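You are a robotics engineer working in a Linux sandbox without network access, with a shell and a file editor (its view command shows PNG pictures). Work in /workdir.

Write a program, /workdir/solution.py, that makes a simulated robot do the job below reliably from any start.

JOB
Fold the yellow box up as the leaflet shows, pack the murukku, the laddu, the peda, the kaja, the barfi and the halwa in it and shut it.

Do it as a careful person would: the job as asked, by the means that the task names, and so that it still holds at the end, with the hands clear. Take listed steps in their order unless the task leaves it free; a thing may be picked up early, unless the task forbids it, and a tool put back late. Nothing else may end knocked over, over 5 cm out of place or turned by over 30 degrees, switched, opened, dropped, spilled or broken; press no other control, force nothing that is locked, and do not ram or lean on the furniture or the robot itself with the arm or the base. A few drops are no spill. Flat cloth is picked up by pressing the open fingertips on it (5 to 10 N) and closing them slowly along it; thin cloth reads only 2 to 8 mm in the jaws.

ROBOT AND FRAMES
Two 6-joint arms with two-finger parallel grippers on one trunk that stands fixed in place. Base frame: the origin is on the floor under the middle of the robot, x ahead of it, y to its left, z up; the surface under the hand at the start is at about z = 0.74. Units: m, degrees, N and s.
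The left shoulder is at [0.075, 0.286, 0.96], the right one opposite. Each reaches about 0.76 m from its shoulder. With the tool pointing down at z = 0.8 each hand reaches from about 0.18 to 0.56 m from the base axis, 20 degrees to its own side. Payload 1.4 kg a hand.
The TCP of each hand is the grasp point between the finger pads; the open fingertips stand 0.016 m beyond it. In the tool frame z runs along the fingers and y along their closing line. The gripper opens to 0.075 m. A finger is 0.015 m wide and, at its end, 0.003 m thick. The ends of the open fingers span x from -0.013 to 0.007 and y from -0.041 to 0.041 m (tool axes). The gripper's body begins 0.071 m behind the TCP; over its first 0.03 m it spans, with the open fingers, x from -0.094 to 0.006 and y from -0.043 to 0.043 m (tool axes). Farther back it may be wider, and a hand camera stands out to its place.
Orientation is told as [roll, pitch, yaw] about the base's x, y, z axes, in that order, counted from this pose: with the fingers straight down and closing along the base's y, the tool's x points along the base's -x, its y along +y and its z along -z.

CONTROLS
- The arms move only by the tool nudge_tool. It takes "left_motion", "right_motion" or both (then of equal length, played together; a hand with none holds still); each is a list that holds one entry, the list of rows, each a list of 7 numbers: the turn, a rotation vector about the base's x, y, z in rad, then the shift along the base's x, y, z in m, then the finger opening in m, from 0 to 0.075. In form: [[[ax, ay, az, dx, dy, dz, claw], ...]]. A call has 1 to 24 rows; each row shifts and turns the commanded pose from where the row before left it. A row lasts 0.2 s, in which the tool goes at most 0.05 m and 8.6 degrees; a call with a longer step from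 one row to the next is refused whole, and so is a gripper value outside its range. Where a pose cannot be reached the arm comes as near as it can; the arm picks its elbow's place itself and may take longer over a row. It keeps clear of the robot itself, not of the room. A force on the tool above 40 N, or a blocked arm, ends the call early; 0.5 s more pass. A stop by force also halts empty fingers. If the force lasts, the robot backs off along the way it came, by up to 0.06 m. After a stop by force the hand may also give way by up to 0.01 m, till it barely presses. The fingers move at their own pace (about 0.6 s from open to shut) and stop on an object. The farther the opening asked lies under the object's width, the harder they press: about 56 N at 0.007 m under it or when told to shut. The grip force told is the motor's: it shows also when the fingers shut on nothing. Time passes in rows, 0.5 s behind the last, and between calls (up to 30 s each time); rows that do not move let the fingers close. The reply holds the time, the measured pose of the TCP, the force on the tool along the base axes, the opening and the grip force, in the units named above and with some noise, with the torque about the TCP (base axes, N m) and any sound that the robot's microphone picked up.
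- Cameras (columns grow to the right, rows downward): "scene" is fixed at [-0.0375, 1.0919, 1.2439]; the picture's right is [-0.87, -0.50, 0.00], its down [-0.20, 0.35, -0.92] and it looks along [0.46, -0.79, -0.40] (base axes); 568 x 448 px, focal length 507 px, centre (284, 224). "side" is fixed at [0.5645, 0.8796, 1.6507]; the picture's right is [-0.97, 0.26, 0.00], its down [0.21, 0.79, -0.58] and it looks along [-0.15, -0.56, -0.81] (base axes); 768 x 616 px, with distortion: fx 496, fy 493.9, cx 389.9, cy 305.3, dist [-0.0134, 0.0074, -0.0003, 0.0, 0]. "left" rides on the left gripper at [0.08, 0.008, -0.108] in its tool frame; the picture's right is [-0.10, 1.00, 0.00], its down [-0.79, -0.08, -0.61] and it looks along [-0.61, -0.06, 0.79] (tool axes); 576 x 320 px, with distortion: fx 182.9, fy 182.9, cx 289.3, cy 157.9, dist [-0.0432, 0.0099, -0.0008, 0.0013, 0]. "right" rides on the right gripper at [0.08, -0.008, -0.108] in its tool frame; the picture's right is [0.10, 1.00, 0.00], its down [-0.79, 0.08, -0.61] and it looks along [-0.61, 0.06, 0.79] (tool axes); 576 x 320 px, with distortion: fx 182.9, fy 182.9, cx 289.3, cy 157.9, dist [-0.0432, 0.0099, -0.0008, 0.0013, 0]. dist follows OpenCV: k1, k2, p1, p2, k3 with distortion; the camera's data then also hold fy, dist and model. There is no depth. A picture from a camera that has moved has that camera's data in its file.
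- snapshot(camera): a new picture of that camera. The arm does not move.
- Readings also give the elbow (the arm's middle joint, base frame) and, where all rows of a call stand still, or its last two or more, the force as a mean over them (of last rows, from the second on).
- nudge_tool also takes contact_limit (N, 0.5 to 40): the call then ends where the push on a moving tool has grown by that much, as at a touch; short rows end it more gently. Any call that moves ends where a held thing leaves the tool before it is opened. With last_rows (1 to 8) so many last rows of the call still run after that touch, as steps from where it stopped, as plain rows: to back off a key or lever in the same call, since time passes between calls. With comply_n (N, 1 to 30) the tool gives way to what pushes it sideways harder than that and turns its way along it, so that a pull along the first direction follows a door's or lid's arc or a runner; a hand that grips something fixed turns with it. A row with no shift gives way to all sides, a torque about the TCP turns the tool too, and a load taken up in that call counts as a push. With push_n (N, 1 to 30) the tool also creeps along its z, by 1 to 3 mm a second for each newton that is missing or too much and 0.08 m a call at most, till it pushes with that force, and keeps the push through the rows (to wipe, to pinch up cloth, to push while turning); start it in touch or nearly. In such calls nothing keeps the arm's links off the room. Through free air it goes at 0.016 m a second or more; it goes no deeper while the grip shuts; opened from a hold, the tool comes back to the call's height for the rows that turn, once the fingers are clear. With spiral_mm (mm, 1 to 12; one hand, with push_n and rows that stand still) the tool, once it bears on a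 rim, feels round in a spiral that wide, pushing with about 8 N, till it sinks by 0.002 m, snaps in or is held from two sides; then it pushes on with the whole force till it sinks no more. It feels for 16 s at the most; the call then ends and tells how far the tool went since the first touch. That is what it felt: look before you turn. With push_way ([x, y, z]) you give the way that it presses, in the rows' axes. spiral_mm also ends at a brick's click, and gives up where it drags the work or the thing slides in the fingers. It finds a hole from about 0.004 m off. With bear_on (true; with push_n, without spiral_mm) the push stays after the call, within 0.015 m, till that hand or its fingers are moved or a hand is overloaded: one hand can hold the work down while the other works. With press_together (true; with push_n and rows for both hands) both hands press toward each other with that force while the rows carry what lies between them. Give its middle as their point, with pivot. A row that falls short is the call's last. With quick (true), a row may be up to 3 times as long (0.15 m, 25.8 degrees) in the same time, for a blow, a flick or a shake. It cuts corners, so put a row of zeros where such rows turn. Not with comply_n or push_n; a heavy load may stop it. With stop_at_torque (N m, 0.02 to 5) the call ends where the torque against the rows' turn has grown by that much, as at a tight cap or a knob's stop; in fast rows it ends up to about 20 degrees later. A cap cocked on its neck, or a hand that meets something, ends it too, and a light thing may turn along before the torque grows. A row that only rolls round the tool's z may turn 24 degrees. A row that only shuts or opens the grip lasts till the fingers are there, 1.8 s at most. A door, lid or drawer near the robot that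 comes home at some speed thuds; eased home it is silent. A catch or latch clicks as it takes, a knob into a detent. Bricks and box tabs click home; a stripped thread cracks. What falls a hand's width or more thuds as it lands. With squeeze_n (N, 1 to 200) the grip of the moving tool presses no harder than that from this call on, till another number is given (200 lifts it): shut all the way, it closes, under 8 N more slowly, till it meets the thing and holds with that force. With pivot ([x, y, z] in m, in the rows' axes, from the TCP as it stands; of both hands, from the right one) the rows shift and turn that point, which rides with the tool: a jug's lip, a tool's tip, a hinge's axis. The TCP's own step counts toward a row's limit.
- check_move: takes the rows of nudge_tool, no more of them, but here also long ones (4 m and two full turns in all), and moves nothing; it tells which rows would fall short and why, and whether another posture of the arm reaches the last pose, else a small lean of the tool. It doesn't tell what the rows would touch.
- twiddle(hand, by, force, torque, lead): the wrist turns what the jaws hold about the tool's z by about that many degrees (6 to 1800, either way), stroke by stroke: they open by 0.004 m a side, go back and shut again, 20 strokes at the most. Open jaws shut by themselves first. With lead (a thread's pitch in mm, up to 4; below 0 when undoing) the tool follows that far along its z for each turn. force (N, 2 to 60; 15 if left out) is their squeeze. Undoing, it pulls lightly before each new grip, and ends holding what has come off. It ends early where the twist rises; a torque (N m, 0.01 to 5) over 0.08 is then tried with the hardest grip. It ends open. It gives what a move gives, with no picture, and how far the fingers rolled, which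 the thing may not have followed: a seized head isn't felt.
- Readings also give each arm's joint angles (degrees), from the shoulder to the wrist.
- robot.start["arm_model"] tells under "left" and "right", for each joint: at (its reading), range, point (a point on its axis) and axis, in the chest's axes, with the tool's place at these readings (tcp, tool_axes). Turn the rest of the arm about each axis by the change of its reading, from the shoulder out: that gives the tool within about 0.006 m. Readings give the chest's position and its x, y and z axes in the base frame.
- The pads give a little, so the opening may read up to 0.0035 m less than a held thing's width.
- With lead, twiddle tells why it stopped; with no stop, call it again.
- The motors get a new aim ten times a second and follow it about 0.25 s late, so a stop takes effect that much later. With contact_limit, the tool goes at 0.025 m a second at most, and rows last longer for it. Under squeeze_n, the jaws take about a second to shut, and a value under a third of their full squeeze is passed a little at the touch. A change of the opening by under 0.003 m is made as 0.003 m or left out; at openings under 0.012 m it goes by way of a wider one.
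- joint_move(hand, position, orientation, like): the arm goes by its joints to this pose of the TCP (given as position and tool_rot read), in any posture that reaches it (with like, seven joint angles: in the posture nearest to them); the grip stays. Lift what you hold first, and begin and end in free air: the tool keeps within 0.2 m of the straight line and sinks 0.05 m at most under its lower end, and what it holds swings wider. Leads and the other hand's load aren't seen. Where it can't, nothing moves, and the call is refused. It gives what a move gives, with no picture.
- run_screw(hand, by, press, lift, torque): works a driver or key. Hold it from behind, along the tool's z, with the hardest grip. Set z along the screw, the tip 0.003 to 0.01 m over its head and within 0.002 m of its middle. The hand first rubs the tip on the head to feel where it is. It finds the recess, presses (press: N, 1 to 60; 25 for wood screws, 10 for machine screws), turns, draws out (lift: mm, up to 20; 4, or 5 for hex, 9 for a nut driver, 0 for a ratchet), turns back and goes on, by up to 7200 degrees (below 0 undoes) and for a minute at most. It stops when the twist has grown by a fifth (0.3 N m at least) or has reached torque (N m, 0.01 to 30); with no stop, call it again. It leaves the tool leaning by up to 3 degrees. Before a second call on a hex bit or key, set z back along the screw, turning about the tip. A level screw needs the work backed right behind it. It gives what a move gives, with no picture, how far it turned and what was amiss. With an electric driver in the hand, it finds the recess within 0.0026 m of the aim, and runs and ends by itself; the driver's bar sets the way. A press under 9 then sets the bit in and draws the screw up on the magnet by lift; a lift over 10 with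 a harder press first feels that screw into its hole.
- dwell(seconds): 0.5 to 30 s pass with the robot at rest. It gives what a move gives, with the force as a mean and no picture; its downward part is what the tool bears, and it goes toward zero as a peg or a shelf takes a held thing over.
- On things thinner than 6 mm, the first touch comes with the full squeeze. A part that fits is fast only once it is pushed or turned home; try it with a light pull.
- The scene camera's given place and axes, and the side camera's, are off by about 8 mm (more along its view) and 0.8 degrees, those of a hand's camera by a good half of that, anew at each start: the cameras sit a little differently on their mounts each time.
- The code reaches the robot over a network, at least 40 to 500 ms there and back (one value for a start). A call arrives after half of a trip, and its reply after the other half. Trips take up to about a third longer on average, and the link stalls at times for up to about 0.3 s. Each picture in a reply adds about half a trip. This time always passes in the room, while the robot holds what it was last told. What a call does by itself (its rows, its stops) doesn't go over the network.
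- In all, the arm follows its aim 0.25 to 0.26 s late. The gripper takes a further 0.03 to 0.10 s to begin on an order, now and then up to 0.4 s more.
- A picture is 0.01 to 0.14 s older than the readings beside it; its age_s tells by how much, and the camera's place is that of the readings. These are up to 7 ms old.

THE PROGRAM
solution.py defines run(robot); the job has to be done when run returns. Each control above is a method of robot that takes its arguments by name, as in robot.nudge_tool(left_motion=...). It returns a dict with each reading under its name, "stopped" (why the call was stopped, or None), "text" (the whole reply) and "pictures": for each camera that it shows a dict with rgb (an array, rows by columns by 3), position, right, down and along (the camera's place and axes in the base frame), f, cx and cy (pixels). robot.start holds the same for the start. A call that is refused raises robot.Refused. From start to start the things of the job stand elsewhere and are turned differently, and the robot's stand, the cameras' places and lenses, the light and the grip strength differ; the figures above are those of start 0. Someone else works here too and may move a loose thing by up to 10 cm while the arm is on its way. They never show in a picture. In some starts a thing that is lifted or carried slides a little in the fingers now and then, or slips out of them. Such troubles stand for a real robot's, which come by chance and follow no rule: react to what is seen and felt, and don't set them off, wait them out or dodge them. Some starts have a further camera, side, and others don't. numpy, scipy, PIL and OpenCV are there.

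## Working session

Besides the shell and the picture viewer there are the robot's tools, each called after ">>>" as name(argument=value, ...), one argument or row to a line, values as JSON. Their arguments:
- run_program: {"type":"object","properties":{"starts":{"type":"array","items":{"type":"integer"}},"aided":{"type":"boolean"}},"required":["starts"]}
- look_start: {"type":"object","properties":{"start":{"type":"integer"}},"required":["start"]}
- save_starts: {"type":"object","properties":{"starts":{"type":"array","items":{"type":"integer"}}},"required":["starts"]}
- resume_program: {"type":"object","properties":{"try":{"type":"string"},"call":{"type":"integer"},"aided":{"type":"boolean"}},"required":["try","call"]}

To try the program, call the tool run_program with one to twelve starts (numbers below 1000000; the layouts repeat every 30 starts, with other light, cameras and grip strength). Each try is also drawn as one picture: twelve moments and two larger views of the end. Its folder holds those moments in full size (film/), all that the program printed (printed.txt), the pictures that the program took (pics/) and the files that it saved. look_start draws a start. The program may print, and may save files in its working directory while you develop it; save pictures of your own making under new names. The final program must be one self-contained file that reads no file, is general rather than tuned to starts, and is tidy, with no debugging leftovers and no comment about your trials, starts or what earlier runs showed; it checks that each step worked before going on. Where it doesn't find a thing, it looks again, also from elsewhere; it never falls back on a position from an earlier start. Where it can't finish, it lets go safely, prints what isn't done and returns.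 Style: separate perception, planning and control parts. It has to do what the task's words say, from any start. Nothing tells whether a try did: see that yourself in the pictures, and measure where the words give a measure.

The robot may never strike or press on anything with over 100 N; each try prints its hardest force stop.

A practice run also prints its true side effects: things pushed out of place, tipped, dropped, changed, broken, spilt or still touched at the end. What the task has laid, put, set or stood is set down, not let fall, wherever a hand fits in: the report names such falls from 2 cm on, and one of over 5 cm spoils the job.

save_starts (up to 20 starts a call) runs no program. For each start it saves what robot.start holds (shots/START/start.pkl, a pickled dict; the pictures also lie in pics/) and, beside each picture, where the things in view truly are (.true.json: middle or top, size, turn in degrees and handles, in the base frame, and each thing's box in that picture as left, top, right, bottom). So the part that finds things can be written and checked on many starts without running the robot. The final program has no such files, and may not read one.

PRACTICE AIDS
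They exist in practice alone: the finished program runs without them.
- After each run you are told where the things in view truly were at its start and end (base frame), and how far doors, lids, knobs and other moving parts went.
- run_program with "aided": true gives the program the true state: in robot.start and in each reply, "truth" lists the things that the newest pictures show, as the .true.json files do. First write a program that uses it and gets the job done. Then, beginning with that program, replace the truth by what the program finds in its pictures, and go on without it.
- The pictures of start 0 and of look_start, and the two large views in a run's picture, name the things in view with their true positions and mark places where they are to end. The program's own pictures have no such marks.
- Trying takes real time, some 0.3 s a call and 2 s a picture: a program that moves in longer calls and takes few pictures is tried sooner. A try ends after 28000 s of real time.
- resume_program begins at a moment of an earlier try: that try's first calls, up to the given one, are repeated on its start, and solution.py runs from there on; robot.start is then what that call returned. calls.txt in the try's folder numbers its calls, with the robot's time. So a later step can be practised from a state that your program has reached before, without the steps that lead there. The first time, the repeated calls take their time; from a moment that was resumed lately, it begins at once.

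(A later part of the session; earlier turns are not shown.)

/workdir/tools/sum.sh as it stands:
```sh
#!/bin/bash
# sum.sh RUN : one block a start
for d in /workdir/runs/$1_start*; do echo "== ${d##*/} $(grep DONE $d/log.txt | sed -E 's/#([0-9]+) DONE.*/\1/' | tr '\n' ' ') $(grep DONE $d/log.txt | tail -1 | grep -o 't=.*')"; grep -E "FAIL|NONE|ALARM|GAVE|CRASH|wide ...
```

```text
truly, at the end (base frame, m): yellow box middle [0.482, 0.089, 0.742], turned -75.0 degrees; murukku middle [0.359, -0.191, 0.753], turned -108.0 degrees; yellow box inside top [0.484, 0.089, 0.743], turned -75.0 degrees; laddu middle [0.354, -0.28, 0.761], turned -101.0 degrees; peda middle [0.445, -0.196, 0.753], turned -94.0 degrees; kaja middle [0.44, -0.285, 0.753], turned -87.0 degrees; barfi middle [0.531, -0.201, 0.753], turned -80.0 degrees; halwa middle [0.526, -0.29, 0.754], turned -73.0 degrees; dishcloth middle [0.356, -0.547, 0.759], its own corners [[0.314, -0.524, 0.741], [0.311, -0.603, 0.747], [0.453, -0.594, 0.742], [0.5, -0.472, 0.741]], 27% lying open; pink tray middle [0.443, -0.241, 0.747], turned -93.0 degrees; yellow box left side middle [0.457, 0.181, 0.767], turned to 91.4 degrees (shut 90.0, open 0.0); yellow box left front ear middle [0.384, 0.132, 0.766], turned to 89.6 degrees (shut 90.0, open 0.0); yellow box inner wall middle [0.345, 0.052, 0.794], turned to 2.8 degrees (shut 90.0, open 0.0); yellow box wall top middle [0.353, 0.054, 0.767], turned to 45.4 degrees (shut 90.0, open 0.0); snack box leaflet middle [0.544, 0.627, 0.873], turned -116.0 degrees; yellow box left back ear middle [0.548, 0.177, 0.766], turned to 82.5 degrees (shut 90.0, open 0.0)
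truly, parts that move: yellow box right front ear turns from 90 (shut) to 0 (open) degrees: -0 at the start, -69.9 to 172 on the way, 82.5 at the end; yellow box front wall turns from 90 (shut) to 0 (open) degrees: -0 at the start, -0 to 90.8 on the way, 25.3 at the end; yellow box wall top turns from 90 (shut) to 0 (open) degrees: -0 at the start, -0 to 91.6 on the way, 45.4 at the end; yellow box right side turns from 90 (shut) to 0 (open) degrees: 0 at the start, 0 to 158.6 on the way, 60.5 at the end; yellow box inner wall turns from 90 (shut) to 0 (open) degrees: -0 at the start, -0.2 to 15 on the way, 2.8 at the end; yellow box left front ear turns from 90 (shut) to 0 (open) degrees: -0 at the start, -70.6 to 166.7 on the way, 89.6 at the end; yellow box right back ear turns from 90 (shut) to 0 (open) degrees: 0 at the start, -69.8 to 166.7 on the way, 71.9 at the end; yellow box left side turns from 90 (shut) to 0 (open) degrees: 0 at the start, 0 to 158.7 on the way, 91.4 at the end
GAVE UP roll the front wall over the box was not found

start 10: the program ran to its end; ended at 342 s after 185 calls; force stops 0; side effects: none; picture: runs/066_start10/film.png
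truly, at the start (base frame, m): yellow box middle [0.339, 0.229, 0.741], turned -77.0 degrees; murukku middle [0.342, 0.001, 0.753], turned -99.0 degrees; yellow box inside top [0.341, 0.229, 0.743], turned -77.0 degrees; laddu middle [0.351, -0.088, 0.761], turned -92.0 degrees; peda middle [0.427, 0.01, 0.753], turned -85.0 degrees; kaja middle [0.436, -0.08, 0.753], turned -78.0 degrees; barfi middle [0.513, 0.018, 0.753], turned -71.0 degrees; halwa middle [0.522, -0.071, 0.754], turned -64.0 degrees; yellow box front wall middle [0.23, 0.205, 0.741], turned to -0.0 degrees (shut 90.0, open 0.0); yellow box right front ear middle [0.256, 0.085, 0.741], turned to -0.0 degrees (shut 90.0, open 0.0); yellow box right side middle [0.366, 0.11, 0.741], turned to 0.0 degrees (shut 90.0, open 0.0); yellow box wall top middle [0.202, 0.198, 0.741], turned to -0.0 degrees (shut 90.0, open 0.0); yellow box inner wall middle [0.174, 0.192, 0.741], turned to -0.0 degrees (shut 90.0, open 0.0); pink tray middle [0.432, -0.035, 0.747], turned -84.0 degrees; yellow box back wall middle [0.449, 0.254, 0.741], turned to -0.0 degrees (shut 90.0, open 0.0); yellow box right back ear middle [0.475, 0.134, 0.741], turned to 0.0 degrees (shut 90.0, open 0.0)
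truly, at the end (base frame, m): yellow box middle [0.367, 0.252, 0.742], turned -87.0 degrees; murukku middle [0.342, 0.001, 0.753], turned -99.0 degrees; yellow box inside top [0.369, 0.253, 0.743], turned -87.0 degrees; laddu middle [0.351, -0.088, 0.761], turned -92.0 degrees; peda middle [0.427, 0.01, 0.753], turned -85.0 degrees; kaja middle [0.436, -0.08, 0.753], turned -78.0 degrees; barfi middle [0.513, 0.018, 0.753], turned -71.0 degrees; halwa middle [0.522, -0.071, 0.754], turned -64.0 degrees; dishcloth middle [0.356, -0.347, 0.759], its own corners [[0.315, -0.324, 0.741], [0.311, -0.403, 0.747], [0.453, -0.394, 0.742], [0.5, -0.271, 0.741]], 27% lying open; yellow box left front ear middle [0.249, 0.368, 0.742], turned to 0.0 degrees (shut 90.0, open 0.0); yellow box left side middle [0.361, 0.374, 0.742], turned to 0.3 degrees (shut 90.0, open 0.0); yellow box front wall middle [0.255, 0.247, 0.742], turned to 0.0 degrees (shut 90.0, open 0.0); yellow box wall top middle [0.226, 0.245, 0.742], turned to -0.0 degrees (shut 90.0, open 0.0); yellow box inner wall middle [0.198, 0.244, 0.742], turned to -0.0 degrees (shut 90.0, open 0.0); yellow box left back ear middle [0.473, 0.38, 0.742], turned to 0.0 degrees (shut 90.0, open 0.0); yellow box back wall middle [0.48, 0.258, 0.741], turned to -0.0 degrees (shut 90.0, open 0.0)
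truly, parts that move: yellow box front wall turns from 90 (shut) to 0 (open) degrees: -0 at the start, -0 to -0 on the way, 0 at the end; yellow box right front ear turns from 90 (shut) to 0 (open) degrees: -0 at the start, -0 to -0 on the way, 0 at the end; yellow box right side turns from 90 (shut) to 0 (open) degrees: 0 at the start, 0 to 5.6 on the way, 2.1 at the end; yellow box wall top turns from 90 (shut) to 0 (open) degrees: -0 at the start, -0 to -0 on the way, -0 at the end; yellow box inner wall turns from 90 (shut) to 0 (open) degrees: -0 at the start, -0 to -0 on the way, -0 at the end; yellow box back wall turns from 90 (shut) to 0 (open) degrees: -0 at the start, -0 to -0 on the way, -0 at the end; yellow box right back ear turns from 90 (shut) to 0 (open) degrees: 0 at the start, 0 to 0 on the way, 0 at the end; yellow box left side turns from 90 (shut) to 0 (open) degrees: 0 at the start, 0 to 0.3 on the way, 0.3 at the end
Trying again: the move was stopped: stopped in row 4 (right hand): the arm was blocked (hand on something outside); the commanded pose is now the measured one
Trying again: the move was stopped: stopped in row 4 (right hand): the arm was blocked (hand on something outside); the commanded pose is now the measured one
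Trying again: the move was stopped: stopped in row 4 (right hand): the arm was blocked (hand on something outside); the commanded pose is now the measured one
Trying again: the move was stopped: stopped in row 4 (right hand): the arm was blocked (hand on something outside); the commanded pose is now the measured one
Trying again: the move was stopped: stopped in row 4 (right hand): the arm was blocked (hand on something outside); the commanded pose is now the measured one
Trying again: the move was stopped: stopped in row 4 (right hand): the arm was blocked (hand on something outside); the commanded pose is now the measured one
Trying again: the move was stopped: stopped in row 4 (right hand): the arm was blocked (hand on something outside); the commanded pose is now the measured one
GAVE UP raise the right side it did not work, though tried again and again

start 11: the program ran to its end; ended at 1244 s after 583 calls; force stops 0; side effects: none; picture: runs/066_start11/film.png
truly, at the start (base frame, m): yellow box middle [0.33, 0.158, 0.741], turned -74.0 degrees; murukku middle [0.344, -0.095, 0.753], turned -105.0 degrees; yellow box inside top [0.332, 0.158, 0.743], turned -74.0 degrees; laddu middle [0.344, -0.185, 0.761], turned -98.0 degrees; peda middle [0.43, -0.095, 0.753], turned -91.0 degrees; kaja middle [0.43, -0.185, 0.753], turned -84.0 degrees; barfi middle [0.516, -0.095, 0.753], turned -77.0 degrees; halwa middle [0.516, -0.185, 0.754], turned -70.0 degrees; yellow box front wall middle [0.222, 0.127, 0.741], turned to -0.0 degrees (shut 90.0, open 0.0); yellow box wall top middle [0.194, 0.119, 0.741], turned to -0.0 degrees (shut 90.0, open 0.0); yellow box right front ear middle [0.255, 0.009, 0.741], turned to -0.0 degrees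 (shut 90.0, open 0.0); yellow box inner wall middle [0.167, 0.111, 0.741], turned to -0.0 degrees (shut 90.0, open 0.0); pink tray middle [0.43, -0.14, 0.747], turned -90.0 degrees; yellow box right side middle [0.364, 0.04, 0.741], turned to 0.0 degrees (shut 90.0, open 0.0); yellow box left front ear middle [0.188, 0.244, 0.741], turned to -0.0 degrees (shut 90.0, open 0.0); yellow box left side middle [0.296, 0.275, 0.741], turned to 0.0 degrees (shut 90.0, open 0.0)
truly, at the end (base frame, m): yellow box middle [0.332, 0.109, 0.741], turned -90.0 degrees; murukku middle [0.37, 0.162, 0.752], turned -74.0 degrees; yellow box inside top [0.334, 0.109, 0.743], turned -90.0 degrees; laddu middle [0.37, 0.056, 0.76], turned -52.0 degrees; peda middle [0.374, 0.109, 0.752], turned -74.0 degrees; kaja middle [0.304, 0.12, 0.757], turned -33.0 degrees; barfi middle [0.307, 0.164, 0.752], turned -67.0 degrees; halwa middle [0.295, 0.057, 0.753], turned -29.0 degrees; dishcloth middle [0.356, -0.447, 0.759], its own corners [[0.314, -0.424, 0.741], [0.311, -0.503, 0.747], [0.453, -0.494, 0.742], [0.5, -0.372, 0.741]], 27% lying open; yellow box left side middle [0.332, 0.206, 0.767], turned to 90.0 degrees (shut 90.0, open 0.0); yellow box left lid wing middle [0.336, 0.202, 0.769], turned to 88.0 degrees (shut 90.0, open 0.0); yellow box left front ear middle [0.249, 0.176, 0.767], turned to 89.6 degrees (shut 90.0, open 0.0); yellow box left back ear middle [0.415, 0.177, 0.767], turned to 90.0 degrees (shut 90.0, open 0.0); yellow box wall top middle [0.249, 0.109, 0.793], turned to 82.1 degrees (shut 90.0, open 0.0); yellow box lid middle [0.339, 0.109, 0.789], turned to 93.7 degrees (shut 90.0, open 0.0); yellow box inner wall middle [0.253, 0.109, 0.768], turned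 to 97.0 degrees (shut 90.0, open 0.0)
truly, parts that move: yellow box front wall turns from 90 (shut) to 0 (open) degrees: -0 at the start, -0 to 90.5 on the way, 89.5 at the end; yellow box wall top turns from 90 (shut) to 0 (open) degrees: -0 at the start, -0 to 97.7 on the way, 82.1 at the end; yellow box right front ear turns from 90 (shut) to 0 (open) degrees: -0 at the start, -72.2 to 158.8 on the way, 89.6 at the end; yellow box inner wall turns from 90 (shut) to 0 (open) degrees: -0 at the start, -0 to 104.2 on the way, 97 at the end; yellow box right side turns from 90 (shut) to 0 (open) degrees: 0 at the start, 0 to 159.3 on the way, 90.3 at the end; yellow box left front ear turns from 90 (shut) to 0 (open) degrees: -0 at the start, -70.2 to 171.5 on the way, 89.6 at the end; yellow box left side turns from 90 (shut) to 0 (open) degrees: 0 at the start, 0 to 158.6 on the way, 90 at the end; yellow box left back ear turns from 90 (shut) to 0 (open) degrees: 0 at the start, -70.1 to 168.3 on the way, 90 at the end
Trying again: the box is not where it was
Trying again: the move was stopped: stopped in row 5 (left hand): the held thing left the tool; the commanded pose is now the measured one

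start 12: the program ran to its end; ended at 1339 s after 674 calls; force stops 0; side effects: none; picture: runs/066_start12/film.png
truly, at the start (base frame, m): yellow box middle [0.322, 0.02, 0.741], turned -83.0 degrees; murukku middle [0.358, -0.198, 0.753], turned -102.0 degrees; yellow box inside top [0.323, 0.02, 0.743], turned -83.0 degrees; laddu middle [0.362, -0.288, 0.761], turned -95.0 degrees; peda middle [0.444, -0.193, 0.753], turned -88.0 degrees; kaja middle [0.448, -0.283, 0.753], turned -81.0 degrees; barfi middle [0.529, -0.189, 0.753], turned -74.0 degrees; halwa middle [0.534, -0.279, 0.754], turned -67.0 degrees; yellow box front wall middle [0.21, 0.006, 0.741], turned to -0.0 degrees (shut 90.0, open 0.0); yellow box wall top middle [0.181, 0.003, 0.741], turned to -0.0 degrees (shut 90.0, open 0.0); yellow box right front ear middle [0.225, -0.115, 0.741], turned to -0.0 degrees (shut 90.0, open 0.0); yellow box right side middle [0.336, -0.101, 0.741], turned to 0.0 degrees (shut 90.0, open 0.0); yellow box inner wall middle [0.153, -0.001, 0.741], turned to -0.0 degrees (shut 90.0, open 0.0); yellow box left front ear middle [0.195, 0.127, 0.741], turned to -0.0 degrees (shut 90.0, open 0.0); yellow box left side middle [0.307, 0.141, 0.741], turned to 0.0 degrees (shut 90.0, open 0.0); yellow box back wall middle [0.433, 0.034, 0.741], turned to -0.0 degrees (shut 90.0, open 0.0)
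truly, at the end (base frame, m): yellow box middle [0.359, 0.024, 0.741], turned -74.0 degrees; murukku middle [0.326, 0.012, 0.752], turned -48.0 degrees; yellow box inside top [0.36, 0.025, 0.743], turned -74.0 degrees; laddu middle [0.339, -0.041, 0.76], turned 41.0 degrees; peda middle [0.386, 0.089, 0.752], turned -38.0 degrees; kaja middle [0.407, -0.017, 0.752], turned -47.0 degrees; barfi middle [0.315, 0.07, 0.752], turned -57.0 degrees; halwa middle [0.398, 0.033, 0.753], turned -10.0 degrees; dishcloth middle [0.356, -0.547, 0.759], its own corners [[0.315, -0.524, 0.741], [0.311, -0.603, 0.747], [0.453, -0.594, 0.742], [0.5, -0.471, 0.741]], 27% lying open; pink tray middle [0.446, -0.238, 0.747], turned -87.0 degrees; yellow box left side middle [0.332, 0.116, 0.767], turned to 91.5 degrees (shut 90.0, open 0.0); yellow box left lid wing middle [0.528, 0.181, 0.803], turned to 51.8 degrees (shut 90.0, open 0.0); yellow box left back ear middle [0.419, 0.111, 0.766], turned to 91.8 degrees (shut 90.0, open 0.0); yellow box left front ear middle [0.26, 0.065, 0.766], turned to 89.6 degrees (shut 90.0, open 0.0); yellow box right front ear middle [0.297, -0.063, 0.766], turned to 89.6 degrees (shut 90.0, open 0.0); yellow box right side middle [0.385, -0.068, 0.767], turned to 91.5 degrees (shut 90.0, open 0.0)
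truly, parts that move: yellow box front wall turns from 90 (shut) to 0 (open) degrees: -0 at the start, -0 to 90.7 on the way, 89.5 at the end; yellow box wall top turns from 90 (shut) to 0 (open) degrees: -0 at the start, -0 to 95.8 on the way, 82.4 at the end; yellow box right front ear turns from 90 (shut) to 0 (open) degrees: -0 at the start, -72.2 to 172 on the way, 89.6 at the end; yellow box right side turns from 90 (shut) to 0 (open) degrees: 0 at the start, 0 to 159.2 on the way, 91.5 at the end; yellow box inner wall turns from 90 (shut) to 0 (open) degrees: -0 at the start, -0 to 108.7 on the way, 96.7 at the end; yellow box left front ear turns from 90 (shut) to 0 (open) degrees: -0 at the start, -70.5 to 172 on the way, 89.6 at the end; yellow box left side turns from 90 (shut) to 0 (open) degrees: 0 at the start, 0 to 158.7 on the way, 91.5 at the end; yellow box back wall turns from 90 (shut) to 0 (open) degrees: -0 at the start, -0.4 to 54.8 on the way, 11.8 at the end
Trying again: the laddu is not where it was
Trying again: the box is not where it was
Trying again: the box is not where it was
Trying again: the box is not where it was
GAVE UP lower the lid it did not work, though tried again and again

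start 13: the program ran to its end; ended at 1221 s after 573 calls; force stops 0; side effects: none; picture: runs/066_start13/film.png
truly, at the start (base frame, m): yellow box middle [0.382, 0.035, 0.741], turned -88.0 degrees; murukku middle [0.414, -0.193, 0.753], turned -103.0 degrees; yellow box inside top [0.384, 0.035, 0.743], turned -88.0 degrees; laddu middle [0.416, -0.283, 0.761], turned -96.0 degrees; peda middle [0.5, -0.19, 0.753], turned -89.0 degrees; kaja middle [0.502, -0.28, 0.753], turned -82.0 degrees; barfi middle [0.585, -0.188, 0.753], turned -75.0 degrees; halwa middle [0.588, -0.278, 0.754], turned -68.0 degrees; yellow box front wall middle [0.27, 0.03, 0.741], turned to -0.0 degrees (shut 90.0, open 0.0); yellow box wall top middle [0.241, 0.029, 0.741], turned to -0.0 degrees (shut 90.0, open 0.0); yellow box inner wall middle [0.213, 0.028, 0.741], turned to -0.0 degrees (shut 90.0, open 0.0); yellow box right front ear middle [0.275, -0.092, 0.741], turned to -0.0 degrees (shut 90.0, open 0.0); yellow box left front ear middle [0.265, 0.152, 0.741], turned to -0.0 degrees (shut 90.0, open 0.0); yellow box right side middle [0.387, -0.087, 0.741], turned to 0.0 degrees (shut 90.0, open 0.0); yellow box left side middle [0.378, 0.157, 0.741], turned to 0.0 degrees (shut 90.0, open 0.0); dishcloth middle [0.406, -0.546, 0.759], its own corners [[0.365, -0.524, 0.741], [0.361, -0.603, 0.747], [0.503, -0.594, 0.742], [0.55, -0.471, 0.741]], 27% lying open
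truly, at the end (base frame, m): yellow box middle [0.329, -0.004, 0.741], turned -91.0 degrees; murukku middle [0.3, 0.001, 0.752], turned -69.0 degrees; yellow box inside top [0.331, -0.004, 0.743], turned -91.0 degrees; laddu middle [0.297, -0.057, 0.76], turned -50.0 degrees; peda middle [0.368, -0.003, 0.752], turned -84.0 degrees; kaja middle [0.37, -0.057, 0.752], turned -72.0 degrees; barfi middle [0.371, 0.045, 0.752], turned -39.0 degrees; halwa middle [0.302, 0.048, 0.753], turned 21.0 degrees; dishcloth middle [0.406, -0.546, 0.759], its own corners [[0.365, -0.524, 0.741], [0.361, -0.603, 0.747], [0.503, -0.594, 0.742], [0.55, -0.471, 0.741]], 27% lying open; pink tray middle [0.501, -0.235, 0.747], turned -88.0 degrees; yellow box right side middle [0.327, -0.1, 0.767], turned to 90.2 degrees (shut 90.0, open 0.0); yellow box right lid wing middle [0.331, -0.097, 0.769], turned to 88.0 degrees (shut 90.0, open 0.0); yellow box left side middle [0.331, 0.092, 0.767], turned to 90.3 degrees (shut 90.0, open 0.0); yellow box left lid wing middle [0.335, 0.089, 0.769], turned to 88.0 degrees (shut 90.0, open 0.0); yellow box right front ear middle [0.244, -0.069, 0.767], turned to 89.6 degrees (shut 90.0, open 0.0); yellow box left front ear middle [0.247, 0.065, 0.767], turned to 89.6 degrees (shut 90.0, open 0.0)
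truly, parts that move: yellow box front wall turns from 90 (shut) to 0 (open) degrees: -0 at the start, -0 to 90.5 on the way, 89.5 at the end; yellow box wall top turns from 90 (shut) to 0 (open) degrees: -0 at the start, -0 to 97.7 on the way, 82.9 at the end; yellow box inner wall turns from 90 (shut) to 0 (open) degrees: -0 at the start, -0 to 108.7 on the way, 96.2 at the end; yellow box right front ear turns from 90 (shut) to 0 (open) degrees: -0 at the start, -70.7 to 171 on the way, 89.6 at the end; yellow box left front ear turns from 90 (shut) to 0 (open) degrees: -0 at the start, -64 to 163.5 on the way, 89.6 at the end; yellow box right side turns from 90 (shut) to 0 (open) degrees: 0 at the start, 0 to 158.7 on the way, 90.2 at the end; yellow box left side turns from 90 (shut) to 0 (open) degrees: 0 at the start, 0 to 157.1 on the way, 90.3 at the end; yellow box left back ear turns from 90 (shut) to 0 (open) degrees: 0 at the start, -64 to 156.6 on the way, 89.5 at the end
Trying again: the peda is not in the fingers
Trying again: the move was stopped: stopped in row 4 (left hand): the held thing left the tool; the commanded pose is now the measured one

start 14: the program ran to its end; ended at 880 s after 444 calls; force stops 0; side effects: none; picture: runs/066_start14/film.png
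truly, at the start (base frame, m): yellow box middle [0.374, 0.035, 0.741], turned -94.0 degrees; murukku middle [0.391, -0.2, 0.753], turned -104.0 degrees; yellow box inside top [0.376, 0.035, 0.743], turned -94.0 degrees; laddu middle [0.393, -0.29, 0.761], turned -97.0 degrees; peda middle [0.477, -0.198, 0.753], turned -90.0 degrees; kaja middle [0.479, -0.288, 0.753], turned -83.0 degrees; barfi middle [0.563, -0.195, 0.753], turned -76.0 degrees; halwa middle [0.565, -0.285, 0.754], turned -69.0 degrees; yellow box front wall middle [0.262, 0.044, 0.741], turned to -0.0 degrees (shut 90.0, open 0.0); yellow box wall top middle [0.233, 0.046, 0.741], turned to -0.0 degrees (shut 90.0, open 0.0); yellow box inner wall middle [0.205, 0.048, 0.741], turned to -0.0 degrees (shut 90.0, open 0.0); yellow box right front ear middle [0.253, -0.078, 0.741], turned to -0.0 degrees (shut 90.0, open 0.0); pink tray middle [0.478, -0.243, 0.747], turned -89.0 degrees; yellow box right side middle [0.365, -0.087, 0.741], turned to 0.0 degrees (shut 90.0, open 0.0); yellow box left front ear middle [0.271, 0.165, 0.741], turned to -0.0 degrees (shut 90.0, open 0.0); yellow box left side middle [0.383, 0.157, 0.741], turned to 0.0 degrees (shut 90.0, open 0.0)
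truly, at the end (base frame, m): yellow box middle [0.44, 0.023, 0.742], turned -94.0 degrees; murukku middle [0.391, -0.2, 0.753], turned -104.0 degrees; yellow box inside top [0.442, 0.023, 0.743], turned -94.0 degrees; laddu middle [0.393, -0.29, 0.761], turned -97.0 degrees; peda middle [0.477, -0.198, 0.753], turned -90.0 degrees; kaja middle [0.479, -0.288, 0.753], turned -83.0 degrees; barfi middle [0.563, -0.195, 0.753], turned -76.0 degrees; halwa middle [0.565, -0.285, 0.754], turned -69.0 degrees; dishcloth middle [0.406, -0.547, 0.759], its own corners [[0.364, -0.524, 0.741], [0.361, -0.603, 0.747], [0.503, -0.594, 0.742], [0.55, -0.472, 0.741]], 27% lying open; pink tray middle [0.478, -0.243, 0.747], turned -89.0 degrees; yellow box left front ear middle [0.359, 0.095, 0.766], turned to 84.8 degrees (shut 90.0, open 0.0); yellow box left side middle [0.446, 0.119, 0.767], turned to 91.5 degrees (shut 90.0, open 0.0); snack box leaflet middle [0.634, 0.481, 0.873], turned -102.0 degrees; yellow box right side middle [0.434, -0.074, 0.767], turned to 89.5 degrees (shut 90.0, open 0.0); yellow box right front ear middle [0.336, -0.043, 0.767], turned to 55.4 degrees (shut 90.0, open 0.0); yellow box inner wall middle [0.271, 0.034, 0.742], turned to 0.0 degrees (shut 90.0, open 0.0)
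truly, parts that move: yellow box front wall turns from 90 (shut) to 0 (open) degrees: -0 at the start, -0 to -0 on the way, 0 at the end; yellow box wall top turns from 90 (shut) to 0 (open) degrees: -0 at the start, -0 to -0 on the way, 0 at the end; yellow box inner wall turns from 90 (shut) to 0 (open) degrees: -0 at the start, -0 to -0 on the way, 0 at the end; yellow box right front ear turns from 90 (shut) to 0 (open) degrees: -0 at the start, -68 to 169.5 on the way, 55.4 at the end; yellow box right side turns from 90 (shut) to 0 (open) degrees: 0 at the start, 0 to 158.5 on the way, 89.5 at the end; yellow box left front ear turns from 90 (shut) to 0 (open) degrees: -0 at the start, -67.8 to 164.2 on the way, 84.8 at the end; yellow box left side turns from 90 (shut) to 0 (open) degrees: 0 at the start, 0 to 158.2 on the way, 91.5 at the end; yellow box right back ear turns from 90 (shut) to 0 (open) degrees: 0 at the start, -68 to 164.9 on the way, 88.1 at the end
Trying again: the front wall still lies flat
Trying again: the front wall still lies flat
Trying again: the front wall still lies flat
Trying again: the front wall still lies flat
Trying again: the front wall still lies flat
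Trying again: the front wall still lies flat
Trying again: the front wall still lies flat
GAVE UP roll the front wall over it did not work, though tried again and again

start 15: the program ran to its end; ended at 1815 s after 846 calls; force stops 0; side effects: none; picture: runs/066_start15/film.png
truly, at the start (base frame, m): yellow box middle [0.4, 0.052, 0.741], turned -78.0 degrees; murukku middle [0.444, -0.195, 0.753], turned -105.0 degrees; yellow box inside top [0.402, 0.052, 0.743], turned -78.0 degrees; laddu middle [0.444, -0.285, 0.761], turned -98.0 degrees; peda middle [0.53, -0.195, 0.753], turned -91.0 degrees; kaja middle [0.53, -0.285, 0.753], turned -84.0 degrees; barfi middle [0.616, -0.195, 0.753], turned -77.0 degrees; halwa middle [0.616, -0.285, 0.754], turned -70.0 degrees; yellow box wall top middle [0.262, 0.022, 0.741], turned to -0.0 degrees (shut 90.0, open 0.0); yellow box front wall middle [0.291, 0.028, 0.741], turned to -0.0 degrees (shut 90.0, open 0.0); yellow box inner wall middle [0.235, 0.016, 0.741], turned to -0.0 degrees (shut 90.0, open 0.0); yellow box left front ear middle [0.265, 0.148, 0.741], turned to -0.0 degrees (shut 90.0, open 0.0); yellow box left side middle [0.375, 0.171, 0.741], turned to 0.0 degrees (shut 90.0, open 0.0); yellow box right front ear middle [0.316, -0.091, 0.741], turned to -0.0 degrees (shut 90.0, open 0.0); yellow box right side middle [0.426, -0.068, 0.741], turned to 0.0 degrees (shut 90.0, open 0.0); pink tray middle [0.53, -0.24, 0.747], turned -90.0 degrees
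truly, at the end (base frame, m): yellow box middle [0.322, -0.008, 0.741], turned -92.0 degrees; murukku middle [0.289, -0.01, 0.752], turned -73.0 degrees; yellow box inside top [0.323, -0.008, 0.743], turned -92.0 degrees; laddu middle [0.288, -0.064, 0.76], turned -55.0 degrees; peda middle [0.364, -0.016, 0.752], turned -65.0 degrees; kaja middle [0.361, -0.068, 0.752], turned -52.0 degrees; barfi middle [0.368, 0.04, 0.752], turned -45.0 degrees; halwa middle [0.297, 0.036, 0.753], turned 21.0 degrees; dishcloth middle [0.456, -0.547, 0.759], its own corners [[0.414, -0.524, 0.741], [0.411, -0.603, 0.747], [0.553, -0.594, 0.742], [0.6, -0.472, 0.741]], 27% lying open; yellow box right lid wing middle [0.466, -0.117, 0.859], turned to 55.3 degrees (shut 90.0, open 0.0); yellow box right side middle [0.318, -0.104, 0.767], turned to 90.2 degrees (shut 90.0, open 0.0); yellow box left side middle [0.325, 0.088, 0.767], turned to 90.8 degrees (shut 90.0, open 0.0); yellow box left lid wing middle [0.475, 0.089, 0.859], turned to 56.9 degrees (shut 90.0, open 0.0); pink tray middle [0.53, -0.24, 0.747], turned -90.0 degrees; yellow box right front ear middle [0.235, -0.072, 0.767], turned to 89.6 degrees (shut 90.0, open 0.0); yellow box left front ear middle [0.241, 0.062, 0.767], turned to 89.6 degrees (shut 90.0, open 0.0)
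truly, parts that move: yellow box wall top turns from 90 (shut) to 0 (open) degrees: -0 at the start, -0 to 96.2 on the way, 81.8 at the end; yellow box front wall turns from 90 (shut) to 0 (open) degrees: -0 at the start, -0 to 90.9 on the way, 89.5 at the end; yellow box inner wall turns from 90 (shut) to 0 (open) degrees: -0 at the start, -0 to 107 on the way, 97.3 at the end; yellow box left front ear turns from 90 (shut) to 0 (open) degrees: -0 at the start, -70.3 to 172 on the way, 89.6 at the end; yellow box left side turns from 90 (shut) to 0 (open) degrees: 0 at the start, 0 to 158.7 on the way, 90.8 at the end; yellow box right front ear turns from 90 (shut) to 0 (open) degrees: -0 at the start, -71.4 to 172 on the way, 89.6 at the end; yellow box right side turns from 90 (shut) to 0 (open) degrees: 0 at the start, 0 to 159 on the way, 90.2 at the end; yellow box left back ear turns from 90 (shut) to 0 (open) degrees: 0 at the start, -70.3 to 164 on the way, 88.9 at the end
GAVE UP press the lid home the lid does not stay shut
```

```bash
cd /workdir; tools/sum.sh 066 2>&1 | cut -c1-220 | head -150; wc -l src/*.py
```

```text
== 066_start10 31  t=38 real=57 cpu=11
#54 FAIL stopped in row 4 (right hand): the arm was blocked (hand on something outside)
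#74 FAIL stopped in row 4 (right hand): the arm was blocked (hand on something outside)
#94 FAIL stopped in row 4 (right hand): the arm was blocked (hand on something outside)
#114 FAIL stopped in row 4 (right hand): the arm was blocked (hand on something outside)
#134 FAIL stopped in row 4 (right hand): the arm was blocked (hand on something outside)
#154 FAIL stopped in row 4 (right hand): the arm was blocked (hand on something outside)
#172 FAIL stopped in row 4 (right hand): the arm was blocked (hand on something outside)
GAVE UP raise the right side it did not work, though tried again and again
== 066_start11 32 98 185 220 241 273 293 346 391 415 429 514 531 572 581  t=1235 real=1424 cpu=128
#448 ALARM 170,141,12 true -9,-6,1
#544 FAIL stopped in row 5 (left hand): the held thing left the tool
== 066_start12 31 96 152 223 246 282 318 374 422 445 459 542  t=1099 real=1311 cpu=131
#473 FAIL the laddu is not where it was
#559 LOOK wide 246/388 322,-2,-5 e -3,0,0 bw=33 l=18 tf=62 lbe=87(-5) lw=89(+33) rw=89
#563 ALARM 167,16,17 true -3,0,0
#606 LOOK wide 290/427 299,-1,-6 e -2,0,0 bw=18 l=7 tf=63 lbe=87(-5) lw=85(+28) rbe=85(-7) rw=86
#620 ALARM 178,40,31 true -8,-6,-3
#637 LOOK wide 277/524
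#646 ALARM 189,39,47 true -8,-4,-4
GAVE UP lower the lid it did not work, though tried again and again
== 066_start13 31 86 138 185 205 241 263 339 387 410 426 520 537 562 571  t=1213 real=1414 cpu=141
#459 FAIL the peda is not in the fingers
#552 FAIL stopped in row 4 (left hand): the held thing left the tool
== 066_start14 31 87 141 192 212 244 280  t=520 real=627 cpu=56
#301 FAIL the front wall still lies flat
#318 FAIL the front wall still lies flat
#335 FAIL the front wall still lies flat
#362 FAIL the front wall still lies flat
#379 FAIL the front wall still lies flat
#396 FAIL the front wall still lies flat
#433 FAIL the front wall still lies flat
GAVE UP roll the front wall over it did not work, though tried again and again
== 066_start15 32 122 253 344 366 400 436 629 677 700 714 784 805 805  t=1719 real=1953 cpu=188
#801 LOOK wide 194/469
#805 LOOK wide 343/578 318,-5,-2 e -4,-1,-1 bw=90 l=88 tf=90(+28) lw=89(+32) rw=89(+34)
GAVE UP press the lid home the lid does not stay shut
== 066_start3 32 98 153 187 208 241 261 316 335 357 372 458 475 498 507  t=1126 real=1290 cpu=100
#428 FAIL the halwa is not where it was
#489 FAIL stopped in row 3 (left hand): the held thing left the tool
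== 066_start4 32 100 152 205 226 279 390 452 471 493 507 574 620 620 629  t=1348 real=1527 cpu=126
#306 FAIL row 3 (row 3: the arm would meet the robot's body; short by 0.012 m and 2.0 degrees)
#310 STOP retreat row 1 (row 1: the arm would meet the robot's body; short by 0.012 m and 1.0 degrees) | 
#312 STOP retreat row 1 (row 1: the arm would meet the robot's body; short by 0.024 m and 1.0 degrees) | 
#314 STOP retreat row 2 (row 2: the arm would meet the robot's body; short by 0.009 m and 0.0 degrees) | 362,169,1
#595 ALARM 173,0,0 true -13,-7,-5
== 066_start5 31 101 153 204 225 258 278 335 353 375 390 457 474 514 523  t=1054 real=1256 cpu=112
#326 FAIL stopped in row 7 (left hand): the arm was blocked
#486 FAIL stopped in row 4 (left hand): the held thing left the tool
== 066_start6 32 99  t=173 real=227 cpu=17
#106 FAIL row 7 (row 7: the arm would meet the robot's body; short by 0.011 m and 3.0 degrees)
#110 STOP retreat row 1 (row 1: the arm would meet the robot's body; short by 0.006 m and 0.0 degrees) | 
#112 STOP retreat row 1 (row 1: the arm would meet the robot's body; short by 0.026 m and 1.0 degrees) | 
#114 STOP retreat row 1 (row 1: the arm would meet the robot's body; short by 0.024 m and 1.0 degrees) | 
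#236 FAIL the box does not come to lie where the hands have room
GAVE UP raise the left side it did not work, though tried again and again
== 066_start7 30 95 214 246 267 300 335 441 461 483 497 567 584 627 638  t=1263 real=1461 cpu=127
#375 FAIL the box does not come to lie where the hands have room
#432 FAIL stopped in row 7 (left hand): the arm was blocked
#597 FAIL stopped in row 4 (left hand): the held thing left the tool
== 066_start8 31 84 136 190 226 273 294  t=571 real=670 cpu=56
#343 STOP bring stopped in row 8 (left hand): the held thing left the tool
#349 LOOK wide 328/458 452,78,37 e 0,0,0 fw=28(+1) wt=0(-48) iw=52(+50) lbe=87(+4) rs=91(+20) rfe=101(+19)
#380 LOOK wide 29/433
#384 LOOK wide 70/400
#388 LOOK wide 120/385
GAVE UP roll the front wall over the box was not found
   347 src/a_base.py
   338 src/b_see.py
   229 src/c_plan.py
   406 src/c_steps.py
   473 src/d_control.py
   343 src/e_job.py
  2136 total
```

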